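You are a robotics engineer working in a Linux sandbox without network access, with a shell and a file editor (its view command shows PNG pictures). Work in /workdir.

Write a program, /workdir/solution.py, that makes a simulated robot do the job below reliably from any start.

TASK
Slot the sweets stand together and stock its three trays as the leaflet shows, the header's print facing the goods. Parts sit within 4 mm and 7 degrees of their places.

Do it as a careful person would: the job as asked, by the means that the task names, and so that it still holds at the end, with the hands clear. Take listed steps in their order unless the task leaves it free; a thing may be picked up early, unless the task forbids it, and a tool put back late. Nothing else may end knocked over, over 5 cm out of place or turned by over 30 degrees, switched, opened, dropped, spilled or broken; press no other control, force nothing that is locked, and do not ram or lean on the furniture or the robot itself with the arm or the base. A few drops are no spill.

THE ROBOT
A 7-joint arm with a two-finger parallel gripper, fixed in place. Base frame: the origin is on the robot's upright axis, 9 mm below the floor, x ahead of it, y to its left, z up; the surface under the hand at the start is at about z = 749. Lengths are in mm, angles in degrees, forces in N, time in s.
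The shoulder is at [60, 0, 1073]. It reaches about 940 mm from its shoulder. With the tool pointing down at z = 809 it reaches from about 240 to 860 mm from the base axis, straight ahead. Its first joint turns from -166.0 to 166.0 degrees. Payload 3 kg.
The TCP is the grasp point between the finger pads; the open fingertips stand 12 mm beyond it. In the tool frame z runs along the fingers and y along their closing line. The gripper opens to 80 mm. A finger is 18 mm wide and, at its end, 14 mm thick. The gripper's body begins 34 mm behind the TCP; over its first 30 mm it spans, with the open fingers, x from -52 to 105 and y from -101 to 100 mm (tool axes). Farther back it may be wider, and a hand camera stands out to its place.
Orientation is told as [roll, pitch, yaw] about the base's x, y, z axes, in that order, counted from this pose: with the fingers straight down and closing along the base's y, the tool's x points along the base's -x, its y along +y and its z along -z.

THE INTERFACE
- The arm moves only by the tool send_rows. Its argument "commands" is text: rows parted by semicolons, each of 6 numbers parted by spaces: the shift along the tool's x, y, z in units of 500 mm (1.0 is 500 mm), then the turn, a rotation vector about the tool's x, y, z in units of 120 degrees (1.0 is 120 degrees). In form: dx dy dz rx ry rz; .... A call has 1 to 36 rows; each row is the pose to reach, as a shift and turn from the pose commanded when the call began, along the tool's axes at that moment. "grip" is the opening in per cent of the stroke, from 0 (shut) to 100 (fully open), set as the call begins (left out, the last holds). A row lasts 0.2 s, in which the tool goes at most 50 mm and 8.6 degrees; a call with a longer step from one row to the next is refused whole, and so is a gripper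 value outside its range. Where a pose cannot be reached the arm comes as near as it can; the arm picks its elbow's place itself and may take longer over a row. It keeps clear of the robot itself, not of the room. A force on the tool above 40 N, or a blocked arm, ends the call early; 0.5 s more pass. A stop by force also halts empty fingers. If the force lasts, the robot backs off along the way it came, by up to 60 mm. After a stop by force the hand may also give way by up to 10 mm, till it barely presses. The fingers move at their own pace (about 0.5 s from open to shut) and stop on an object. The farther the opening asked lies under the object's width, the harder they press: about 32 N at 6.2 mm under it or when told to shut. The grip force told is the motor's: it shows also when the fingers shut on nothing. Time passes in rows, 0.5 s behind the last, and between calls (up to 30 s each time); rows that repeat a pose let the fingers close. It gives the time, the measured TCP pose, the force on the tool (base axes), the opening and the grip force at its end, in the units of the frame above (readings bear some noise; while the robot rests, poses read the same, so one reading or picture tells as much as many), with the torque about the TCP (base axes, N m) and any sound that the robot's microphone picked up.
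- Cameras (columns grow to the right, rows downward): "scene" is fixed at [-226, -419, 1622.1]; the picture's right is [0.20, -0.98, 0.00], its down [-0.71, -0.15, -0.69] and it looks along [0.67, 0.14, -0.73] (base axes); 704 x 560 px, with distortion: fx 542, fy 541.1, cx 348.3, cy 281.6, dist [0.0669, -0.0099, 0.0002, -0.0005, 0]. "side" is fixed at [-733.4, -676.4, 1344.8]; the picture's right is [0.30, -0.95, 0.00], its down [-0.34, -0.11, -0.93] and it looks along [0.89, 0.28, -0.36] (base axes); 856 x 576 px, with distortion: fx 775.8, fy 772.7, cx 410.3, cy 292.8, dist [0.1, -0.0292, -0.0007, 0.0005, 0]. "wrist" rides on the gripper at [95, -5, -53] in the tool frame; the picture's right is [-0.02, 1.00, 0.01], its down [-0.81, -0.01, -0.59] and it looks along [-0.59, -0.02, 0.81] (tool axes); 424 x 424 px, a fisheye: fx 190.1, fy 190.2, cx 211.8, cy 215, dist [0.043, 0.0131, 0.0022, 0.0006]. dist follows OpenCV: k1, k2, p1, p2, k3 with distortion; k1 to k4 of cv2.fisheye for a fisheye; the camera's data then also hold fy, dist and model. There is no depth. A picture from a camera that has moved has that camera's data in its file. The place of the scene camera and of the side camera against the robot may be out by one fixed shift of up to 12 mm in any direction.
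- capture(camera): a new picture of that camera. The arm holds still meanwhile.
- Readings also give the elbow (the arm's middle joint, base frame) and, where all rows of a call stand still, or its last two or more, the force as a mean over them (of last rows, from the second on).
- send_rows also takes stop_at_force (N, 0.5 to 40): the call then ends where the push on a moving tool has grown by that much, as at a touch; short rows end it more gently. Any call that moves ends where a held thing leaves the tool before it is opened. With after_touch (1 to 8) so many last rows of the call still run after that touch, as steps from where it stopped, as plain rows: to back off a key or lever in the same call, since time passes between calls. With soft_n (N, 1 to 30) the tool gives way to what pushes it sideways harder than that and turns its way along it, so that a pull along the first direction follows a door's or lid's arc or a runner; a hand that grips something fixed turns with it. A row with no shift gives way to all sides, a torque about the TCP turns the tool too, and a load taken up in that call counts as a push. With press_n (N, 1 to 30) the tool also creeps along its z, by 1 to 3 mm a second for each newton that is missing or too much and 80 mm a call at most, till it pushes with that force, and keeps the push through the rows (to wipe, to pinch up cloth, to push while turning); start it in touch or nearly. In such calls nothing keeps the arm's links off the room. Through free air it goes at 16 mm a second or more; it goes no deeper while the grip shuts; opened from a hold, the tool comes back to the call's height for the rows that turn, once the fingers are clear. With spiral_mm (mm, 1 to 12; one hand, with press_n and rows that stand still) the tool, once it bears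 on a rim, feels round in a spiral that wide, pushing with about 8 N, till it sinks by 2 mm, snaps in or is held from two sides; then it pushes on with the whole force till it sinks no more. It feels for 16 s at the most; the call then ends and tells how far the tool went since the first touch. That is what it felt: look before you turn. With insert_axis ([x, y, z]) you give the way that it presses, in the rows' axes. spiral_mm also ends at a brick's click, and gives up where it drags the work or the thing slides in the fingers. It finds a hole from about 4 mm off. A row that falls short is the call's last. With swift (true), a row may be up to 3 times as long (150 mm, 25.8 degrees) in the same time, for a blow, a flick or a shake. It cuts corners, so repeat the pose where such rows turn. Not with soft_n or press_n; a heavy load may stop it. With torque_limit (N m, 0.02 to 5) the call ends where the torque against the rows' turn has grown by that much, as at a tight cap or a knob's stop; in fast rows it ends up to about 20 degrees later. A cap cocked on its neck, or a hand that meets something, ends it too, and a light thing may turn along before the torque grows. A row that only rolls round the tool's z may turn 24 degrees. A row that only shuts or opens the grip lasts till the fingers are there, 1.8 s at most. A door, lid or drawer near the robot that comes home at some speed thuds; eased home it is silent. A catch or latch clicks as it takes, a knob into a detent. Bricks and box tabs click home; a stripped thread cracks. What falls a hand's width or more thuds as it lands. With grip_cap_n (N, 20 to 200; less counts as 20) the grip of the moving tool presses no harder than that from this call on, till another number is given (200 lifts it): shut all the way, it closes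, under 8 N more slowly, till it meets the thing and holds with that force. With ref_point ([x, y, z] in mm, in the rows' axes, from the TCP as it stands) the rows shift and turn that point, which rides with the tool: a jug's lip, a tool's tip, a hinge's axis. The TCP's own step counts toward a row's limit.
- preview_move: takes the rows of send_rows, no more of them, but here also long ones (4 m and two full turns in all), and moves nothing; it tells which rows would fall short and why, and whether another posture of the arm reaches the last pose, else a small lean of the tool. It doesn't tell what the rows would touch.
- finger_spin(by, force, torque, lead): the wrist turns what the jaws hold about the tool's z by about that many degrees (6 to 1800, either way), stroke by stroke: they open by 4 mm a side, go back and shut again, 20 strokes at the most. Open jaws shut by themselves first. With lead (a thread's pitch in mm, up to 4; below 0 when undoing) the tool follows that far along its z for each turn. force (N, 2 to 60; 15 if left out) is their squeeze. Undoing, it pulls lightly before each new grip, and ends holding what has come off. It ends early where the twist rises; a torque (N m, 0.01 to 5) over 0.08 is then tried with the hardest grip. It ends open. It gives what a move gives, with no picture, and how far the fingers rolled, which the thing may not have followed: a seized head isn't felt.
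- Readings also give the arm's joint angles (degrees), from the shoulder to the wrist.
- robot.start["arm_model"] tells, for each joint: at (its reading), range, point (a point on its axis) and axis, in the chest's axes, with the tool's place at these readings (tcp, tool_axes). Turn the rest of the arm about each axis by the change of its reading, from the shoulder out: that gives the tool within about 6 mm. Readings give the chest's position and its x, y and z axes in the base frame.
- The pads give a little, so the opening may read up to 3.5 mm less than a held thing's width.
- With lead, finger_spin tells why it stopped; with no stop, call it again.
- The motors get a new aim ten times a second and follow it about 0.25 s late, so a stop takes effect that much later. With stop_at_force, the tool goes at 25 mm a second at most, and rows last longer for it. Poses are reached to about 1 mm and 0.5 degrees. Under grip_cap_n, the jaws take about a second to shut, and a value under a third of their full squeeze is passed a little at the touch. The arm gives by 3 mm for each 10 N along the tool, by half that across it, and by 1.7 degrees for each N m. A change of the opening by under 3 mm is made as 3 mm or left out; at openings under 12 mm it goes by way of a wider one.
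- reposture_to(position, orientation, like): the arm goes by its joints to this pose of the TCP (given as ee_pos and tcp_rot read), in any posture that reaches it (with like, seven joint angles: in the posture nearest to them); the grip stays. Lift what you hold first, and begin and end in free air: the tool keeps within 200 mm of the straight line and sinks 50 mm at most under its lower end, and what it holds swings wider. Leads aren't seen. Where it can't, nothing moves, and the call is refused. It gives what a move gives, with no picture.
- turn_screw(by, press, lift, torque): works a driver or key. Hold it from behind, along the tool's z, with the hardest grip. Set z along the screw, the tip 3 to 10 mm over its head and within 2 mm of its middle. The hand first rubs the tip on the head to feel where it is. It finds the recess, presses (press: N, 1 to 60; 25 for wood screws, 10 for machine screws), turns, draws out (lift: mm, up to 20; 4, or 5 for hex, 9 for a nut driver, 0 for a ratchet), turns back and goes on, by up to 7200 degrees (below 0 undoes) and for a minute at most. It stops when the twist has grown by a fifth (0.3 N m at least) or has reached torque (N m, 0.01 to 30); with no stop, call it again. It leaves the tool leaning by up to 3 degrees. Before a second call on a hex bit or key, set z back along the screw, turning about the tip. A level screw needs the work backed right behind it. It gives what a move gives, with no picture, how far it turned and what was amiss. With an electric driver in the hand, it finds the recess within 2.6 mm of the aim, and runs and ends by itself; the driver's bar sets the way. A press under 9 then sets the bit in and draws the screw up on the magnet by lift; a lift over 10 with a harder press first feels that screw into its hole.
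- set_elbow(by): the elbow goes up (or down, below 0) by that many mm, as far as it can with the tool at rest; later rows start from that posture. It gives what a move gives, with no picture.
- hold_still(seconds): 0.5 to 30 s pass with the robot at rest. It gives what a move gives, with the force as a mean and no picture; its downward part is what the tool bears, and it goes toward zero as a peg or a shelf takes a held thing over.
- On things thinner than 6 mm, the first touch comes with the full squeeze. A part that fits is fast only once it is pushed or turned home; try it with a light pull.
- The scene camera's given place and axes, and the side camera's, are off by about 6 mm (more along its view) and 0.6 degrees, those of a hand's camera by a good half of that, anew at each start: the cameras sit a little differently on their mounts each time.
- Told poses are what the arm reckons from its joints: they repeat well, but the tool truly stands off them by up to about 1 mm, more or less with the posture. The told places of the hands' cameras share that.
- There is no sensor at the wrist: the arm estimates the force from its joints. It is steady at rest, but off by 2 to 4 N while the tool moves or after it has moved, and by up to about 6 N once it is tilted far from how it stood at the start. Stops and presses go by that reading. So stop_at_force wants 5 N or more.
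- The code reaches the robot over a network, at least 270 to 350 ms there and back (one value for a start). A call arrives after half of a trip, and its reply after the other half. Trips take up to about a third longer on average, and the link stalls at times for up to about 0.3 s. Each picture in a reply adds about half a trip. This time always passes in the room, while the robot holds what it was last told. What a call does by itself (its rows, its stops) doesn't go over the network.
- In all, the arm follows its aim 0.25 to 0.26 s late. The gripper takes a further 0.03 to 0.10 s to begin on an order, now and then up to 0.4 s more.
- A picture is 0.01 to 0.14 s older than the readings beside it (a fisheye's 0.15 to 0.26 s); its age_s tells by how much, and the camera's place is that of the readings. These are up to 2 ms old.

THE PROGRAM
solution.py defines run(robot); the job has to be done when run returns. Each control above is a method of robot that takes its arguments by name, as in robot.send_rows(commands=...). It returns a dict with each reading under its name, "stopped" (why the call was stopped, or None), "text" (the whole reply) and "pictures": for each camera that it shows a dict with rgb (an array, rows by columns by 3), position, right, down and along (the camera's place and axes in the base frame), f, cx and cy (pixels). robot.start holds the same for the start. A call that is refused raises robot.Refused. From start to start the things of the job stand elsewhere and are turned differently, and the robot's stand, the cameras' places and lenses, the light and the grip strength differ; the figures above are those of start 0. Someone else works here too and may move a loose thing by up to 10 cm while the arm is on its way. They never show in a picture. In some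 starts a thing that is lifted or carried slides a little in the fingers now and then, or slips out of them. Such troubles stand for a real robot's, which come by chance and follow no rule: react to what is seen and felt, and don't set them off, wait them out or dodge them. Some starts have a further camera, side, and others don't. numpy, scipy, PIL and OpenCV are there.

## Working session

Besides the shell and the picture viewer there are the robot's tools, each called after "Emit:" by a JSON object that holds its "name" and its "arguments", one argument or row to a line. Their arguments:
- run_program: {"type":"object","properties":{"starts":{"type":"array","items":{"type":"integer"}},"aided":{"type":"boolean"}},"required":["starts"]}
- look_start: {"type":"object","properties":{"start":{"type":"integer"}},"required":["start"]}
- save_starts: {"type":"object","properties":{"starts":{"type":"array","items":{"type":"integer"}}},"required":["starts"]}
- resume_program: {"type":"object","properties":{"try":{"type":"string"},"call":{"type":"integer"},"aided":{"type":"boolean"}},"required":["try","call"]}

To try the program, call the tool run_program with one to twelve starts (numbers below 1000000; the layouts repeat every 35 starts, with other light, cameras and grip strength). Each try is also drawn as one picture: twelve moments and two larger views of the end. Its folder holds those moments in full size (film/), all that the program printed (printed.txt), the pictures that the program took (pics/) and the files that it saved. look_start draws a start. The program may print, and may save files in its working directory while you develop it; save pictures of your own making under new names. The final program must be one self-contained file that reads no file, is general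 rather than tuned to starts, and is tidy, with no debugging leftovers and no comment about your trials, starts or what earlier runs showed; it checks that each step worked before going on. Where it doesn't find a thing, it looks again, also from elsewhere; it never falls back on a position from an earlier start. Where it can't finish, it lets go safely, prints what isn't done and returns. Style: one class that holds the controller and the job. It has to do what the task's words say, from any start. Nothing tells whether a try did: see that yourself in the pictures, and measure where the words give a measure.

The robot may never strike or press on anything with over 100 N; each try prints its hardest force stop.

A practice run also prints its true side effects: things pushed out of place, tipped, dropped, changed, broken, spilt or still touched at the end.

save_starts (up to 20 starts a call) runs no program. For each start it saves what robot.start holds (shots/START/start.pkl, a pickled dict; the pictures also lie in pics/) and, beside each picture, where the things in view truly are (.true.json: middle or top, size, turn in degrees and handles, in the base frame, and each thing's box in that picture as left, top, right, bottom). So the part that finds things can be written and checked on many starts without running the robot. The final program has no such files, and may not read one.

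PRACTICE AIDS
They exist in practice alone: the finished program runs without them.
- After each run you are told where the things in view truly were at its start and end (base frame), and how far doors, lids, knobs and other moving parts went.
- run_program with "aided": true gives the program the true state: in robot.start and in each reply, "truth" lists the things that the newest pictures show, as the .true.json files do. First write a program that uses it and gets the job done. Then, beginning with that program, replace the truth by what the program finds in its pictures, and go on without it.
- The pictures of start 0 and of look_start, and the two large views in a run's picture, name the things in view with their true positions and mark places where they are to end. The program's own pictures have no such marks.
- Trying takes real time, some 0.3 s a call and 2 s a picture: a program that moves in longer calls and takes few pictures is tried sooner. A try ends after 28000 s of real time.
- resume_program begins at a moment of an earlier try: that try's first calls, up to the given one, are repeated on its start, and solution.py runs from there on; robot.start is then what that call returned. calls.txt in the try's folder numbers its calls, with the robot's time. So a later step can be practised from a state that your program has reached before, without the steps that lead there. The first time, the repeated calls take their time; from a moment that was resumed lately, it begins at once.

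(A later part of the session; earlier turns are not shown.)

```bash
cd /workdir; for s in 4 5 1; do echo "--- $s"; grep -v "width\|print" runs/015_start$s/out.txt | cut -c1-110 | head -52; done
```

```text
--- 4
== surveyed @27 t=88 cpu=32
== side board @27 t=88 cpu=32
   plan side board cost 15.7 open 6/10 rise 0.0 [19.9, 0.0, 83.6, 0.0, -20.0, 0.0] [769.0, 83.0, -238.0, 15.0,
   SLID 37 [-0.5, 0.0, -0.6, 0.0, 0.2, 0.0]
   gate [0 0] [0. 0.] True [-0.1 -0.7 -7.2] 0.3
   off [-0.2 -0.5 -0.3 -0.3 -0.  -0. ] [0.0, -1.0, 5.9]
   sits side board [0.98 0.54 0.85 0.61] [-0.2 -0.5 -0. ] [-0.1  0. ]
== side board @48 t=138 cpu=34
   plan side board cost 16.1 open 11/10 rise 0.0 [19.9, 0.0, 87.6, 0.0, -20.0, 0.0] [795.0, 81.0, -234.0, 15.0
   gate [0 0] [0. 0.] True [-0.7 -0.2 -6.8] 4.0
   off [-0.7 -0.   0.5 -0.2  0.2 -0.1] [-0.6, -3.0, 7.7]
   sits side board [1.03 0.62 0.94 0.6 ] [-0.6  0.3  0. ] [-0.2 -0. ]
   sits side board [1.   0.53 0.88 0.62] [-0.2 -0.  -0. ] [0. 0.]
== white tray @68 t=184 cpu=36
   plan white tray cost 5.5 open 6/10 rise 0.0 [0.0, 0.0, 15.0, 0.0, 0.0, 90.0] [642.0, 89.0, -312.0, -0.0, 0.
   gate [122   0] [0. 0.] True [ 0.  -0.1 -5.8] 0.1
   gate [-122    0] [0. 0.] True [-0.5 -0.3 -5.6] 0.3
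   off [-0.3 -0.6 -0.5  0.1 -0.4 -0.1] [-1.4, -0.2, 6.4]
   sits side board [1.01 0.57 0.92 0.61] [-0.3  0.3  0. ] [-0.2 -0. ]
   sits side board [0.98 0.55 0.87 0.61] [-0.3 -0.  -0. ] [-0.  0.]
   sits white tray [1.07 0.97 0.97 0.97] [-0.1 -0.2  0. ] [ 0. -0.]
== black tray @91 t=234 cpu=40
   plan black tray cost 3.8 open 18/10 rise 0.0 [0.0, 0.0, 15.0, 0.0, 0.0, 90.0] [557.0, 91.0, -312.0, -0.0, 0
   gate [122   0] [0. 0.] True [ 0.1  0.1 -5.3] -0.5
   gate [-122    0] [0. 0.] True [ 0.5  0.3 -5.6] -0.2
   off [ 0.1  0.   0.   0.1 -0.   0. ] [-1.8, 0.4, 4.0]
   sits side board [1.01 0.62 0.92 0.63] [-0.2  0.3  0. ] [-0.3 -0. ]
   sits side board [0.96 0.56 0.81 0.6 ] [-0.3 -0.  -0. ] [-0.  0.]
   sits white tray [1.06 0.96 0.96 0.96] [-0.1  0.   0. ] [ 0. -0.]
   sits black tray [1.04 0.94 0.94 0.93] [-0.2  0.2  0. ] [ 0. -0.]
== brown tray @114 t=284 cpu=44
   plan brown tray cost 8.4 open 6/10 rise 0.0 [0.0, 0.0, 15.0, 0.0, 0.0, 90.0] [711.0, 86.0, -312.0, -0.0, 0.
   fit fit_stand [124] base q0.00 [0.0, 0.0, 0.0, 0.0, 0.0, 0.0]
SETBACK the stand has moved
FAILED ^^^^^^^^^^^
  File "/workdir/devrun.py", line 66, in add_part
    s.mark(step[0][0]);super().add_part(step)
                       ~~~~~~~~~~~~~~~~^^^^^^
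  File "/workdir/sol.py", line 1342, in add_part
    self.insert(plan, seat)
    ~~~~~~~~~~~^^^^^^^^^^^^
  File "/workdir/sol.py", line 1179, in insert
    self.sight(entries[0].support)
    ~~~~~~~~~~^^^^^^^^^^^^^^^^^^^^
  File "/workdir/sol.py", line 1114, in sight
    self.fit_stand([view])
    ~~~~~~~~~~~~~~^^^^^^^^
  File "/workdir/sol.py", line 1108, in fit_stand
    raise Setback("the stand has moved")
sol.Setback: the stand has moved

--- 5
== surveyed @28 t=91 cpu=31
== side board @28 t=91 cpu=31
   plan side board cost 12.9 open 12/10 rise 0.0 [74.3, 0.0, 166.0, 0.0, 0.0, 0.0] [723.0, 32.0, -166.0, -0.0,
   gate [0 0] [0. 0.] True [ 0.1 -0.3 -4.8] 4.7
   off [-0.1 -0.   0.5 -0.   0.3 -0.4] [-1.1, -0.1, 0.8]
   fit fit_stand [46, 48] base q0.79 [-8.8, -0.7, -0.0, 0.0, 0.0, -0.5]
   sits side board [0.69 0.88 0.55 0.88] [-1.6  0.1  5.2] [1.2 3.9]
SETBACK the side board does not sit right
FOUND True []
== side board @54 t=151 cpu=35
   plan side board cost 8.5 open 18/10 rise 0.0 [19.3, 0.0, 81.1, 0.0, -20.0, 0.0] [478.0, 19.0, -248.0, 4.0, 
   fit fit_stand [63] base q0.97 [4.8, -0.8, -0.0, 0.0, 0.0, -1.4]
   SLID 66 [0.8, 0.2, 0.6, 0.1, -2.1, 0.1]
   gate [0 0] [0. 0.] True [ 0.1 -0.6 -5.4] 5.9
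   off [-0.1 -0.8  2.6  0.2  0.   0. ] [-6.5, -1.5, 17.9]
   fit fit_stand [73, 75] base q0.84 [-3.7, -1.6, -0.3, 0.0, 0.0, -0.3]
   sits side board [0.67 0.86 0.54 0.88] [-1.2 -0.1  6.5] [0.4 3.4]
SETBACK the side board does not sit right
FOUND True []
== side board @81 t=212 cpu=39
   plan side board cost 8.6 open 18/10 rise 0.0 [19.3, 0.0, 81.1, 0.0, -20.0, 0.0] [479.0, 19.0, -246.0, 6.0, 
   SLID 90 [-0.1, -0.1, 2.7, 0.1, 2.9, -0.1]
   fit fit_stand [90] base q0.18 [2.4, -1.9, -0.1, 0.0, 0.0, -1.1]
SETBACK the stand has moved
FAILED ^^^^^^^^^^^
  File "/workdir/devrun.py", line 66, in add_part
    s.mark(step[0][0]);super().add_part(step)
                       ~~~~~~~~~~~~~~~~^^^^^^
  File "/workdir/sol.py", line 1342, in add_part
    self.insert(plan, seat)
    ~~~~~~~~~~~^^^^^^^^^^^^
  File "/workdir/sol.py", line 1179, in insert
    self.sight(entries[0].support)
    ~~~~~~~~~~^^^^^^^^^^^^^^^^^^^^
  File "/workdir/sol.py", line 1114, in sight
    self.fit_stand([view])
    ~~~~~~~~~~~~~~^^^^^^^^
  File "/workdir/sol.py", line 1108, in fit_stand
    raise Setback("the stand has moved")
sol.Setback: the stand has moved

--- 1
== surveyed @28 t=92 cpu=29
   draw [-33. -22.   0.   0.   0. -16.] 22.44794380847894 inf
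   plan side board cost 18.9 open 6/6 rise 0.0 [73.0, 0.0, 163.1, 0.0, 0.0, 0.0] [782.0, 39.0, -162.0, -0.0, 0
== side board @36 t=115 cpu=30
   plan side board cost 13.5 open 6/10 rise 0.0 [19.0, 0.0, 79.6, 0.0, -20.0, 0.0] [746.0, 35.0, -246.0, 19.0,
   gate [0 0] [0. 0.] True [-0.  -0.4 -7.1] 4.8
   off [ 0.2 -0.3 -0.7 -0.1 -0.2 -0.1] [-3.6, 0.9, 8.9]
   sits side board [0.96 0.5  0.86 0.62] [-0.1 -0.4 -0. ] [-0. -0.]
== side board @55 t=157 cpu=33
   plan side board cost 17.0 open 18/10 rise 0.0 [73.0, 0.0, 163.1, 0.0, -20.0, 0.0] [796.0, 38.0, -162.0, 19.
   gate [0 0] [0. 0.] True [ 0.1 -0.2 -6.3] 3.9
   off [ 0.5  0.2  0.6 -0.1 -0.   0.2] [-2.1, 1.0, 10.8]
   sits side board [0.96 0.59 0.7  0.57] [0.  0.1 0. ] [-0.2  0. ]
   sits side board [0.97 0.53 0.87 0.59] [-0.2 -0.2 -0. ] [ 0.1 -0. ]
== white tray @74 t=202 cpu=35
   plan white tray cost 4.0 open 18/10 rise 0.0 [0.0, 0.0, 15.0, 0.0, 0.0, 90.0] [610.0, 56.0, -315.0, -0.0, 0
   gate [122   0] [0. 0.] True [ 0.5  1.1 -3. ] 2.8
   gate [122   0] [0. 0.] True [-0.   0.1 -9.6] -1.1
  !92 [-1.0, 1.4, 2.4] ['stopped in row 7: F']
   gate [-122    0] [0. 0.] False [ 0.7  0.7 -1.3] stop
  !95 [-1.6, 1.3, 2.6] ['stopped in row 9: F']
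   gate [-122    0] [0. 0.] False [ 0.4  0.7 -0.8] stop
  !98 [0.1, 2.3, 0.5] ['stopped in row 8: F']
   gate [-122    0] [-0.7  0.7] False [-0.   1.  -0.7] stop
   gate [-122    0] [ 0.1 -1.4] True [ 1.3 -0.8 -6.5] 1.0
   off [ 0.9 -1.5 -0.6 -1.3 -0.1  0.1] [-1.1, 3.7, 7.3]
   sits side board [0.99 0.53 0.67 0.59] [-0.3  0.   0. ] [ 0. -0.]
   sits side board [0.97 0.54 0.77 0.57] [-0.2 -0.2 -0. ] [ 0.4 -0. ]
   sits white tray [1.08 0.98 0.98 0.95] [ 0.4 -0.3 -0. ] [ 0. -0.]
== black tray @108 t=272 cpu=41
   plan black tray cost 4.0 open 18/10 rise 0.0 [0.0, 0.0, 15.0, 0.0, 0.0, 90.0] [525.0, 60.0, -315.0, -0.0, 0
   gate [122   0] [0. 0.] True [ 0.5  0.7 -6.9] -0.6
   gate [-122    0] [0. 0.] True [ 0.3  0.4 -5.4] -0.4
   off [-0.7 -0.5 -0.7  0.  -0.1  0. ] [-1.6, 1.0, 4.3]
   sits side board [0.99 0.44 0.75 0.55] [-0.4 -0.3  0. ] [ 0.1 -0. ]
   sits side board [0.99 0.49 0.87 0.58] [-0.1 -0.6 -0. ] [ 0.7 -0. ]
   sits white tray [1.08 0.98 0.98 0.97] [ 0.4 -0.5  0. ] [ 0. -0.]
   sits black tray [1.05 0.96 0.95 0.95] [-0.6 -0.7 -0. ] [ 0. -0.]
== brown tray @131 t=324 cpu=45
   plan brown tray cost 6.1 open 18/10 rise 0.0 [0.0, 0.0, 16.0, 0.0, 10.0, -90.0] [684.0, 48.0, -314.0, -7.0,
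   gate [122   0] [0. 0.] True [ 0.3  0.2 -6. ] 0.6
   gate [-122    0] [0. 0.] True [ 0.5  0.6 -5.4] -0.2
   off [ 0.9 -0.4 -0.9 -0.2 -0.1 -0.1] [-1.8, 0.6, 4.8]
   sits side board [0.95 0.55 0.67 0.51] [-0.5 -0.3  0. ] [ 0.2 -0. ]
   sits side board [0.95 0.48 0.84 0.58] [-0.4 -0.6 -0. ] [ 0.5 -0. ]
   sits white tray [1.09 0.99 0.99 0.99] [ 0.3 -1.   0. ] [ 0. -0.]
   sits black tray [1.06 0.96 0.96 0.96] [-0.6 -0.5 -0. ] [ 0. -0.]
   sits brown tray [1.03 0.91 0.85 0.65] [ 0.3 -1.   0. ] [ 0. -0.]
== header @154 t=378 cpu=50
   plan header cost 7.9 open 18/10 rise 0.0 [0.0, 56.9, 86.3, 0.0, 0.0, 90.0] [795.0, 29.0, -239.0, -0.0, 0.0,
   fit pick [157] header q0.66 [-0.4, -0.0, 0.0, 0.0, 0.0, -0.2]
   gate [122   0] [0. 0.] True [ 0.4  0.3 -3.8] 1.8
```

```bash
cd /workdir && ls && wc -l src/*.py && tail -30 runs/015_start1/out.txt | cut -c1-220
```

```text
__pycache__
build.sh
common.py
dev.py
devrun.py
ed.py
fit2.pkl
fit2b.pkl
m.py
meas.py
off.py
pics
runs
shots
sol.py
solution.py
src
start0
stub_full.py
t1.py
t2.py
t3.py
t4.py
t5.py
t6.py
t7.py
t8.py
t9.py
v
  237 src/a_head.py
  157 src/b_optics.py
  239 src/c_see.py
  168 src/d_move.py
  216 src/e_find.py
  355 src/f_handle.py
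 1372 total
  !493 [-0.4, 1.0, -1.7] ['stopped in row 7: F']
   gate [0 0] [0. 0.] False [ 0.2 -0.3 -0.1] stop
  !496 [0.7, 0.7, 0.1] ['stopped in row 7: F']
   gate [0 0] [-0.7  0.7] False [-0.3 -0.5 -0.1] stop
  !499 [0.9, 1.5, -0.3] ['stopped in row 7: F']
   gate [0 0] [ 0.1 -1.4] False [ 1.1 -1.1  0.1] stop
  !502 [1.9, 0.9, -0.1] ['stopped in row 8: F']
   gate [0 0] [1.1 1.4] False [ 1.3  0.7 -0.2] stop
  !505 [1.9, 0.9, -0.5] ['stopped in row 8: F']
   gate [0 0] [-2.  -0.3] False [-0.8 -0.9 -0.2] stop
   gate [0 0] [ 1.9 -1.2] True [ 1.6 -1.2 -4.2] -1.8
   off [ 2.400e+00 -1.608e+02 -1.000e-01 -1.000e-01 -1.000e-01 -1.000e-01] [-0.5, 0.9, 1.9]
   sits rose pack [1.07 0.61 0.67 0.46] [   1.4 -160.8   -0. ] [-0.1  0. ]
SETBACK the rose pack does not sit right
FAILED ile "solution.py", line 8, in run
    S.build();S.mark('DONE')
    ~~~~~~~^^
  File "/workdir/sol.py", line 1363, in build
    self.add_part(self.open_steps()[0])
    ~~~~~~~~~~~~~^^^^^^^^^^^^^^^^^^^^^^
  File "/workdir/devrun.py", line 66, in add_part
    s.mark(step[0][0]);super().add_part(step)
                       ~~~~~~~~~~~~~~~~^^^^^^
  File "/workdir/sol.py", line 1342, in add_part
    self.insert(plan, seat)
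    ~~~~~~~~~~~^^^^^^^^^^^^
  File "/workdir/sol.py", line 1205, in insert
    raise Setback(f"the {part.name} does not sit right")
sol.Setback: the rose pack does not sit right
```

```bash
cd /workdir && cat src/a_head.py src/b_optics.py
```

```text
"""Slots the sweets stand together and stocks it as its leaflet shows.

Every part has an edge model. The models are found in the hand camera's pictures and fitted to
them, which also gives the table's height, the kit's size and the error of the camera's mount.
Lengths are in mm and angles in degrees; a pose is a 4 x 4 matrix in the robot's base frame.
"""
import functools
import itertools
from collections import Counter

import cv2
import numpy as np
from numpy.linalg import inv, norm
from scipy.optimize import linear_sum_assignment
from scipy.spatial import Delaunay, cKDTree
from scipy.spatial.transform import Rotation

X, Y, Z = np.eye(3)


class Record:
    """Named values."""

    def __init__(self, **values):
        self.__dict__.update(values)


# ------------------------------------------------------------------------------------ geometry

def shift(x=0.0, y=0.0, z=0.0):
    pose = np.eye(4)
    pose[:3, 3] = x, y, z
    return pose


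def turn(vector):
    """The pose that turns about a rotation vector."""
    pose = np.eye(4)
    pose[:3, :3] = cv2.Rodrigues(np.radians(np.asarray(vector, float)))[0]
    return pose


def about(pose, change):
    """A change that is given in a pose's frame, told in the base frame."""
    return pose @ change @ inv(pose)


def motion(six):
    """The pose of a shift and a rotation vector."""
    return shift(*six[:3]) @ turn(six[3:])


def amount(pose):
    """The shift and the rotation vector of a pose."""
    return np.r_[pose[:3, 3], Rotation.from_matrix(pose[:3, :3]).as_rotvec(degrees=True)]


def carried(pose, points):
    return np.asarray(points, float) @ pose[:3, :3].T + pose[:3, 3]


def heading(vector):
    return np.degrees(np.arctan2(vector[1], vector[0]))


def wrapped(angle, period=360):
    return (angle + period / 2) % period - period / 2


def tilt(up):
    """The rotation vector of the least turn that takes the upright to a direction."""
    axis = np.array([-up[1], up[0], 0])
    return axis * np.degrees(np.arctan2(norm(axis), up[2])) / (norm(axis) + 1e-12)


def arch(heights):
    """Heights that rise a step early, sink a step late and do not dip in between."""
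    padded = np.pad(heights, 1, "edge")
    heights = np.maximum.reduce([padded[:-2], heights, padded[2:]])
    return np.minimum(np.maximum.accumulate(heights), np.maximum.accumulate(heights[::-1])[::-1])


def block(x, y, depth, width, low, high):
    """The lowest and the highest corner of an upright block round (x, y)."""
    return [[x - depth / 2, y - width / 2, low], [x + depth / 2, y + width / 2, high]]


def box_corners(boxes):
    return boxes[:, list(itertools.product((0, 1), repeat=3)), [0, 1, 2]]


def depth_in(boxes, points):
    """How deep each point lies in the nearest of the boxes; below 0 outside them."""
    over = np.maximum(boxes[:, 0] - points[:, None], points[:, None] - boxes[:, 1])
    return -(norm(np.maximum(over, 0), axis=2) + np.minimum(over.max(2), 0)).min(1)


def blocked(boxes, points, eye):
    """Which points the boxes hide from the eye."""
    rays = eye - points
    slope = 1 / np.where(abs(rays) < 1e-9, 1e-9, rays)
    hidden = np.zeros(len(points), bool)
    for low, high in boxes:
        a, b = (low + 0.05 - points) * slope, (high - 0.05 - points) * slope
        hidden |= np.minimum(a, b).max(1).clip(0) < np.maximum(a, b).min(1).clip(None, 1)
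    return hidden


def skin(boxes, step):
    """Points all over the faces of the boxes."""
    points = []
    for low, high in boxes:
        lines = [np.linspace(a, b, int((b - a) / step) + 2) for a, b in zip(low, high)]
        grid = np.stack(np.meshgrid(*lines), -1).reshape(-1, 3)
        points.append(grid[((grid == low) | (grid == high)).any(1)])
    return np.vstack(points)


def patch(x, y, depth, width, height):
    """Points all over a level rectangle."""
    return np.unique(skin(np.array([block(x, y, depth, width, height, height)]), 5), axis=0)


def shape(solids, cuts=(), rings=(), least=1):
    """The model of a body of blocks: points along its edges (at least so many on each), their
    directions, and its bulk."""
    blocks = np.array(list(solids) + list(cuts), float)
    lines = [np.unique(blocks[:, :, k].round(3)) for k in range(3)]
    middles = np.stack(np.meshgrid(*[(g[1:] + g[:-1]) / 2 for g in lines], indexing="ij"), -1)
    filled = np.zeros(middles.shape[:3], bool)
    for number, (low, high) in enumerate(blocks):
        filled[((middles > low) & (middles < high)).all(-1)] = number < len(solids)

    points, ways = [], []
    for k, (a, b) in enumerate([(1, 2), (0, 2), (0, 1)]):
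        cells = np.moveaxis(np.pad(filled, 1).astype(int), k, 2)
        runs = np.diff((np.diff(np.diff(cells, axis=0), axis=1) != 0).astype(int), axis=2)
        for (i, j, first), (_, _, last) in zip(np.argwhere(runs > 0), np.argwhere(runs < 0)):
            low, high = lines[k][first] + 1.5, lines[k][last] - 1.5
            count = max(least, int((high - low) / 2))
            edge = np.zeros((count, 3))
            edge[:, a], edge[:, b] = lines[a][i], lines[b][j]
            edge[:, k] = low + (np.arange(count) + 0.5) / count * (high - low)
            points.append(edge)
            ways.append(np.tile(np.eye(3)[k], (count, 1)))
    angles = np.linspace(0, 2 * np.pi, 48, endpoint=False)[:, None]
    for *centre, radius in rings:
        points.append(centre + radius * (np.cos(angles) * X + np.sin(angles) * Y))
        ways.append(np.cos(angles) * Y - np.sin(angles) * X)

    boxes, left = [], filled.copy()
    while left.any():
        low = np.argwhere(left)[0]
        high = low + 1
        for step in np.eye(3, dtype=int):
            while ((high + step <= filled.shape).all()
                   and filled[tuple(map(slice, low, high + step))].all()):
                high += step
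        left[tuple(map(slice, low, high))] = False
        boxes.append([[g[i] for g, i in zip(lines, corner)] for corner in (low, high)])
    return Record(points=np.vstack(points), ways=np.vstack(ways), boxes=np.array(boxes),
                  size=np.array([g[-1] - g[0] for g in lines]), round=False)


def tube_shape(diameter, height):
    solids = [block(0, 0, diameter * np.cos(a), diameter * np.sin(a), 0, height)
              for a in np.radians([15, 30, 45, 60, 75])]
    model = shape(solids, rings=[(0, 0, z, diameter / 2) for z in (0, height)])
    return Record(points=model.points[-96:], ways=model.ways[-96:], boxes=np.array(solids),
                  size=np.array([diameter, diameter, height], float), round=True)


def tray_shape(pockets=(), rings=()):
    slots = [block(0, y, 25.4, 7.4, 0, 5) for y in SIDES]
    return shape([block(0, 0, 48, 231, 0, 21), block(0, 0, 48, 270, 0, 5)],
                 slots + list(pockets), rings)


def new_part(name, pose):
    """A thing in the room. seat is its pose on the base, once it has been put there."""
    return Record(name=name, shape=SHAPES[name], pose=pose, seat=None)


# ------------------------------------------------------------------------------------- the kit
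# Sizes are those of the kit's drawing; the real kit is this times a factor that is measured.
# A part's origin is the middle of its underside; on the stand, x runs to the back, y to the left.

SIDES = (122, -122)
SLOT_FLOOR = 4
POST = 77
POCKET_FLOOR = 5
RACK_FLOOR = 5
RACK_PITCH = 35
FIVE, FOUR = (90, 45, 0, -45, -90), (84, 28, -28, -84)

BASE = shape([block(0, 0, 200, 280, 0, 18)],
             [block(0, y, 181.2, 6.6, SLOT_FLOOR, 18) for y in SIDES])
BOARD = shape([block(0, 0, 180, 6, 0, 26), block(25, 0, 130, 6, 0, 56),
               block(51, 0, 78, 6, 0, 86), block(POST, 0, 26, 6, 0, 180),
               block(-66, 0, 24, 6, 0, 40), block(-14, 0, 24, 6, 0, 70),
               block(38, 0, 24, 6, 0, 100)], [block(POST, 0, 4.8, 6, 155, 180)], least=8)
HEADER = shape([block(0, 0, 4, 270, 0, 100)], [block(0, y, 4, 7, 0, 25) for y in SIDES], least=16)
RACK = shape([block(0, 0, 100, 200, 0, 23.3)], [block(x, 0, 7, 182, RACK_FLOOR, 23.3) for x in (0, -RACK_PITCH)])
SMALL_PACK = shape([block(0, 0, 22, 40, 0, 60)])
LARGE_PACK = shape([block(0, 0, 32, 51, 0, 75)])
TUBE = tube_shape(34.2, 76)

SHEET_HEIGHT, SHEET_WIDTH, SHEET_SLOPE = 320, 452, 60
PANEL, PANEL_SCALE = np.array([50, -139, 0]), 0.365
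LEAFLET = shape([block(SHEET_HEIGHT / 2, 0, SHEET_HEIGHT, SHEET_WIDTH, -0.2, 0),
                 block(*PANEL[:2], *PANEL_SCALE * BASE.size[:2], 0, 0.1)])
LEAFLET.boxes = np.array([block(x, 0, 8, SHEET_WIDTH, -0.2, 0) for x in range(4, SHEET_HEIGHT, 8)])

TIERS = [
    Record(tray="white tray", x=-66, z=26, pockets=FIVE, between=47.7, goods=SMALL_PACK,
           shape=tray_shape([block(0, y, 24.3, 42.3, POCKET_FLOOR, 21) for y in FIVE]),
           stock=["mint pack"] * 2 + ["lemon pack"] + ["cherry pack"] * 2),
    Record(tray="black tray", x=-14, z=56, pockets=FIVE, between=59, goods=TUBE,
           shape=tray_shape(rings=[(0, y, 21, 18) for y in FIVE]),
           stock=["hazelnut tube"] * 2 + ["peanut tube"] * 2 + ["raisin tube"]),
    Record(tray="brown tray", x=38, z=86, pockets=FOUR, between=58.8, goods=LARGE_PACK,
           shape=tray_shape([block(0, y, 34.3, 53.2, POCKET_FLOOR, 21) for y in FOUR]),
           stock=["rose pack"] * 2 + ["pistachio pack"] * 2)]

GOODS = [name for tier in TIERS for name in tier.stock]
LOOSE = [tier.tray for tier in TIERS] + GOODS
SHAPES = {"base": BASE, "side board": BOARD, "header": HEADER, "rack": RACK, "leaflet": LEAFLET,
          **{tier.tray: tier.shape for tier in TIERS},
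          **{name: tier.goods for tier in TIERS for name in tier.stock}}

COLOURS = {"mint pack": (85, 176, 168), "lemon pack": (230, 220, 60), "cherry pack": (200, 52, 64),
           "hazelnut tube": (215, 112, 52), "peanut tube": (52, 78, 145),
           "raisin tube": (102, 67, 120), "rose pack": (225, 189, 194),
           "pistachio pack": (192, 204, 155), "white tray": (210, 205, 195),
           "black tray": (62, 61, 63), "brown tray": (112, 80, 60), "base": (205, 165, 108),
           "wood": (130, 95, 55), "paper": (185, 178, 170), "print": (100, 36, 46),
           "table": (65, 90, 110)}


# ------------------------------------------------------------------------------------ the robot

FINGERS_DOWN = np.diag([-1.0, 1, -1, 1])
TIP = 12
STROKE = 80
CAMERA = np.array([90, 0, -52])
SIGHT = np.array([-0.3, 0, 0.954])
ROW_UNITS = np.array([500] * 3 + [120] * 3)
TURN_STEP = 0.5

UPPER_ARM, FOREARM, WRIST_OFFSET, HAND_LENGTH = 326.6, 392.8, 88, 207
FOREARM_KINK = 12
SPAN = (232, 710)
LEAST_BEND = -25
MID_TWIST, TWIST = 45, 150
LINK = np.array([80 * p / norm(p) for p in skin(np.array([block(0, 0, 2, 2, -1, 1)]), 0.25) if p[2] <= 0])

RIG = (4, 4, 5, 0.4, 0.4, 0.4, 0.04, 15)
ON_TABLE = (3, 3, 0, 0, 0, 2)
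NEAR, WIDE = (5, 3, 2, 2), (10, 8, 6, 4, 3, 2, 2)
HOVER = 45
GOODS_HEIGHT = 70
ROOM = 1300
TRAVEL_MARGIN = 18


def told_pose(reading):
    pose = shift(*reading["ee_pos"])
    pose[:3, :3] = Rotation.from_euler("xyz", reading["tcp_rot"], degrees=True).as_matrix()
    return pose @ FINGERS_DOWN


def camera_pose(lens):
    pose = shift(*lens["position"])
    pose[:3, :3] = Rotation.from_matrix(np.column_stack([lens["right"], lens["down"], lens["along"]])).as_matrix()
    return pose


def hand_boxes(opening):
    """The bulk of the hand in the tool's frame; the fingers come first."""
    fingers = [block(0, side * (opening / 2 + middle), width, thick, low, high)
               for side in (1, -1)
               for middle, width, thick, low, high in [(7, 18, 14, -8, TIP), (11, 20, 18, -20, -8),
                                                       (15, 21, 24, -34, -20)]]
    return np.array(fingers + [
        block(0, 0, 40, 204, -50, -34), block(0, 0, 54, 204, -105, -50),
        block(0, 0, 100, 190, -230, -105), block(-38, 0, 36, 42, -86, -45),
        block(90, 0, 40, 42, -88, -47), block(50, 0, 50, 20, -100, -68)])


@functools.lru_cache
def hand_skin(opening):
    """Points on the hand and on the camera's line of sight to what it holds."""
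    boxes = hand_boxes(opening)
    return np.vstack([skin(boxes[:6], 4), skin(np.delete(boxes[6:], 2, 0), 6), skin(boxes[8:9], 15),
                      np.linspace(CAMERA, [20, 0, -10], 20)])


def hold(place, yaw, lean, width, cost, sink=0.0, forward=0.0):
    """A way to hold a part: where on it, the hand's turn and lean there, and what is between the fingers."""
    return Record(place=place, width=width, cost=cost,
                  pose=turn(yaw * Z) @ shift(forward, 0, -sink) @ turn(lean * Y) @ FINGERS_DOWN)


def goods_holds(model):
    """Holds by the top; the bite is how far down the fingers come."""
    return [hold(model.size * Z, yaw, lean, model.size[1 - yaw // 90], 150 / bite - 7 + abs(lean) / 10,
                 bite - TIP * np.cos(np.radians(lean)) - 9 * abs(np.sin(np.radians(lean))),
                 lean / 7 * (abs(lean) > 40))
            for bite in (20, 16, 12, 9.5) for lean in (0, -8, 8, -16, 16, -25, 25, -35, 35, -46, 46)
            for yaw in ((0,) if model.round else (0, 90)) if bite > 6 + abs(lean) / 5]


def tray_holds(tier):
    """Holds across a tray, and with the fingers in two of its pockets."""
    return [hold((0, y, 0), 90, lean, 48, abs(y) / 10 + abs(lean) / 10, -15 - abs(lean) / 10)
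            for y in (0, 25, -25, 50, -50) for lean in range(-30, 31, 10)] + [
            hold((0, y, 21), 0, lean, tier.between, 6 + abs(y) / 10 + abs(lean) / 5)
            for y in tier.pockets[1:-1] for lean in (0, -8, 8)]


def gate(point, rim, depth, slack, search):
    """A point of a part that has to get by depth past a rim, which lies so high over the point's
    place. It may be off by slack along x and y, and the way in is searched in steps of search."""
    return Record(point=np.array(point), rim=rim, depth=depth, slack=np.array(slack), search=np.array(search))


# twins are the turns after which a part is as good as before. A long part is tipped, so that it
# passes its gates one at a time. drop is how far it may slide into its seat by itself where there
# is no room for the fingers, play how loosely it sits there, and doubt how much better a picture
# has to fit before the part counts as having slid in the fingers.
HANDLING = {
    BOARD: Record(
        twins=[0], tip=0 * X, drop=0, squeeze=200, doubt=0.05, play=(0.5, 0.2, 0.05, 1.2, 0.02, 0.1),
        gates=[gate((0, 0, 0), 14, 7.5, (1.2, 0.4), (0.4, 0.6))], askew=4 * Y,
        holds=[hold((x, 0, z), 0, lean, 6, (z - 84) * 0.7 - lean / 10)
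               for x, lean in [(20, -20), (23, -26), (27, -26), (30, -32), (32, -39), (32, -46)]
               for z in (84, 88, 92, 94)] + [
               hold((POST, 0, 172), yaw, lean, 6, 8 + yaw / 20 + abs(lean) / 10)
               for yaw in (0, 180) for lean in (-40, -20, 0, 20)]),
    HEADER: Record(
        twins=[0], tip=-2 * X, drop=0, squeeze=200, doubt=0.05, play=(0.5, 4, 0.05, 0.02, 0.5, 0.2),
        gates=[gate((0, y, 0), 50, 5.5, (1, 0.4), (0, 0.7)) for y in SIDES] + [
               gate((0, y, 25), 25, 5.5, (0.3, 1), (0.6, 0)) for y in SIDES], askew=6 * X,
        holds=[hold((0, y * side, 91), 90 * side, lean, 4, (y / 30) ** 2 - y / 20 + abs(lean) / 6)
               for side in (1, -1) for y in range(-90, 91, 30) for lean in range(-30, 31, 10)]),
    **{tier.shape: Record(
        twins=[0, 180], tip=-2 * X, drop=0, squeeze=200, doubt=0.05, play=(0.5, 1.5, 0.05, 0.02, 0.1, 0.2),
        gates=[gate((0, y, 0), 14, 5.5, (0.6, 0.5), (0.5, 0.8)) for y in SIDES], askew=3.3 * X,
        holds=tray_holds(tier)) for tier in TIERS},
    **{tier.goods: Record(
        twins=range(0, 360, 10 if tier.goods.round else 180), tip=0 * X, drop=11.5, squeeze=20, doubt=0.12,
        play=(0.5, 0.5, 0.05, 0.2, 0.2, 0.5), gates=[gate((0, 0, 0), 16, 4.5, (0.5, 0.5), (0.6, 0.6))], askew=4 * Y,
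        holds=goods_holds(tier.goods)) for tier in TIERS}}
NUDGES = [np.sqrt(k) * np.array([np.cos(2.4 * k), np.sin(2.4 * k)]) for k in (0, *range(20))]


def project(lens, points):
    """Pixels of points that are given in the camera's frame."""
    x, y, z = np.moveaxis(points, -1, 0)
    k = lens.get("dist", np.zeros(5))
    if lens.get("model") == "fisheye":
        r = np.hypot(x, y) + 1e-9
        angle = np.arctan2(r, z)
        gain = angle * np.polyval([k[3], k[2], k[1], k[0], 1], angle ** 2) / r
        u, v = x * gain, y * gain
    else:
        a, b = x / z.clip(1), y / z.clip(1)
        r2 = (a * a + b * b).clip(0, 2)
        gain = np.polyval([k[4], k[1], k[0], 1], r2)
        u = a * gain + 2 * k[2] * a * b + k[3] * (r2 + 2 * a * a)
        v = b * gain + 2 * k[3] * a * b + k[2] * (r2 + 2 * b * b)
    return np.stack([lens["f"] * u + lens["cx"], lens.get("fy", lens["f"]) * v + lens["cy"]], -1)


def sample(image, pixels, how=cv2.INTER_LINEAR):
    return cv2.remap(image, pixels.astype(np.float32), None, how)


def tint(rgb):
    """Colours as two figures for hue and saturation and a lesser one for brightness."""
    r, g, b = np.moveaxis(np.asarray(rgb, np.float32), -1, 0)
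    value = np.maximum(np.maximum(r, g), b) + 6
    return np.stack([(r - (g + b) / 2) / value, 0.87 * (g - b) / value, 0.35 * np.log(value)], -1)


def likeness(tints, colour):
    return np.exp(-0.5 * ((tints - tint(colour)) ** 2).sum(-1) / 0.2 ** 2)


def top_face(model):
    """Points on the faces of a model that lie at its very top."""
    points = skin(model.boxes, 2.5)
    points = points[points[:, 2] > model.size[2] - 0.1]
    return points[(abs(points[:, :2]) < model.size[:2] / 2 - 1).all(1)]
```

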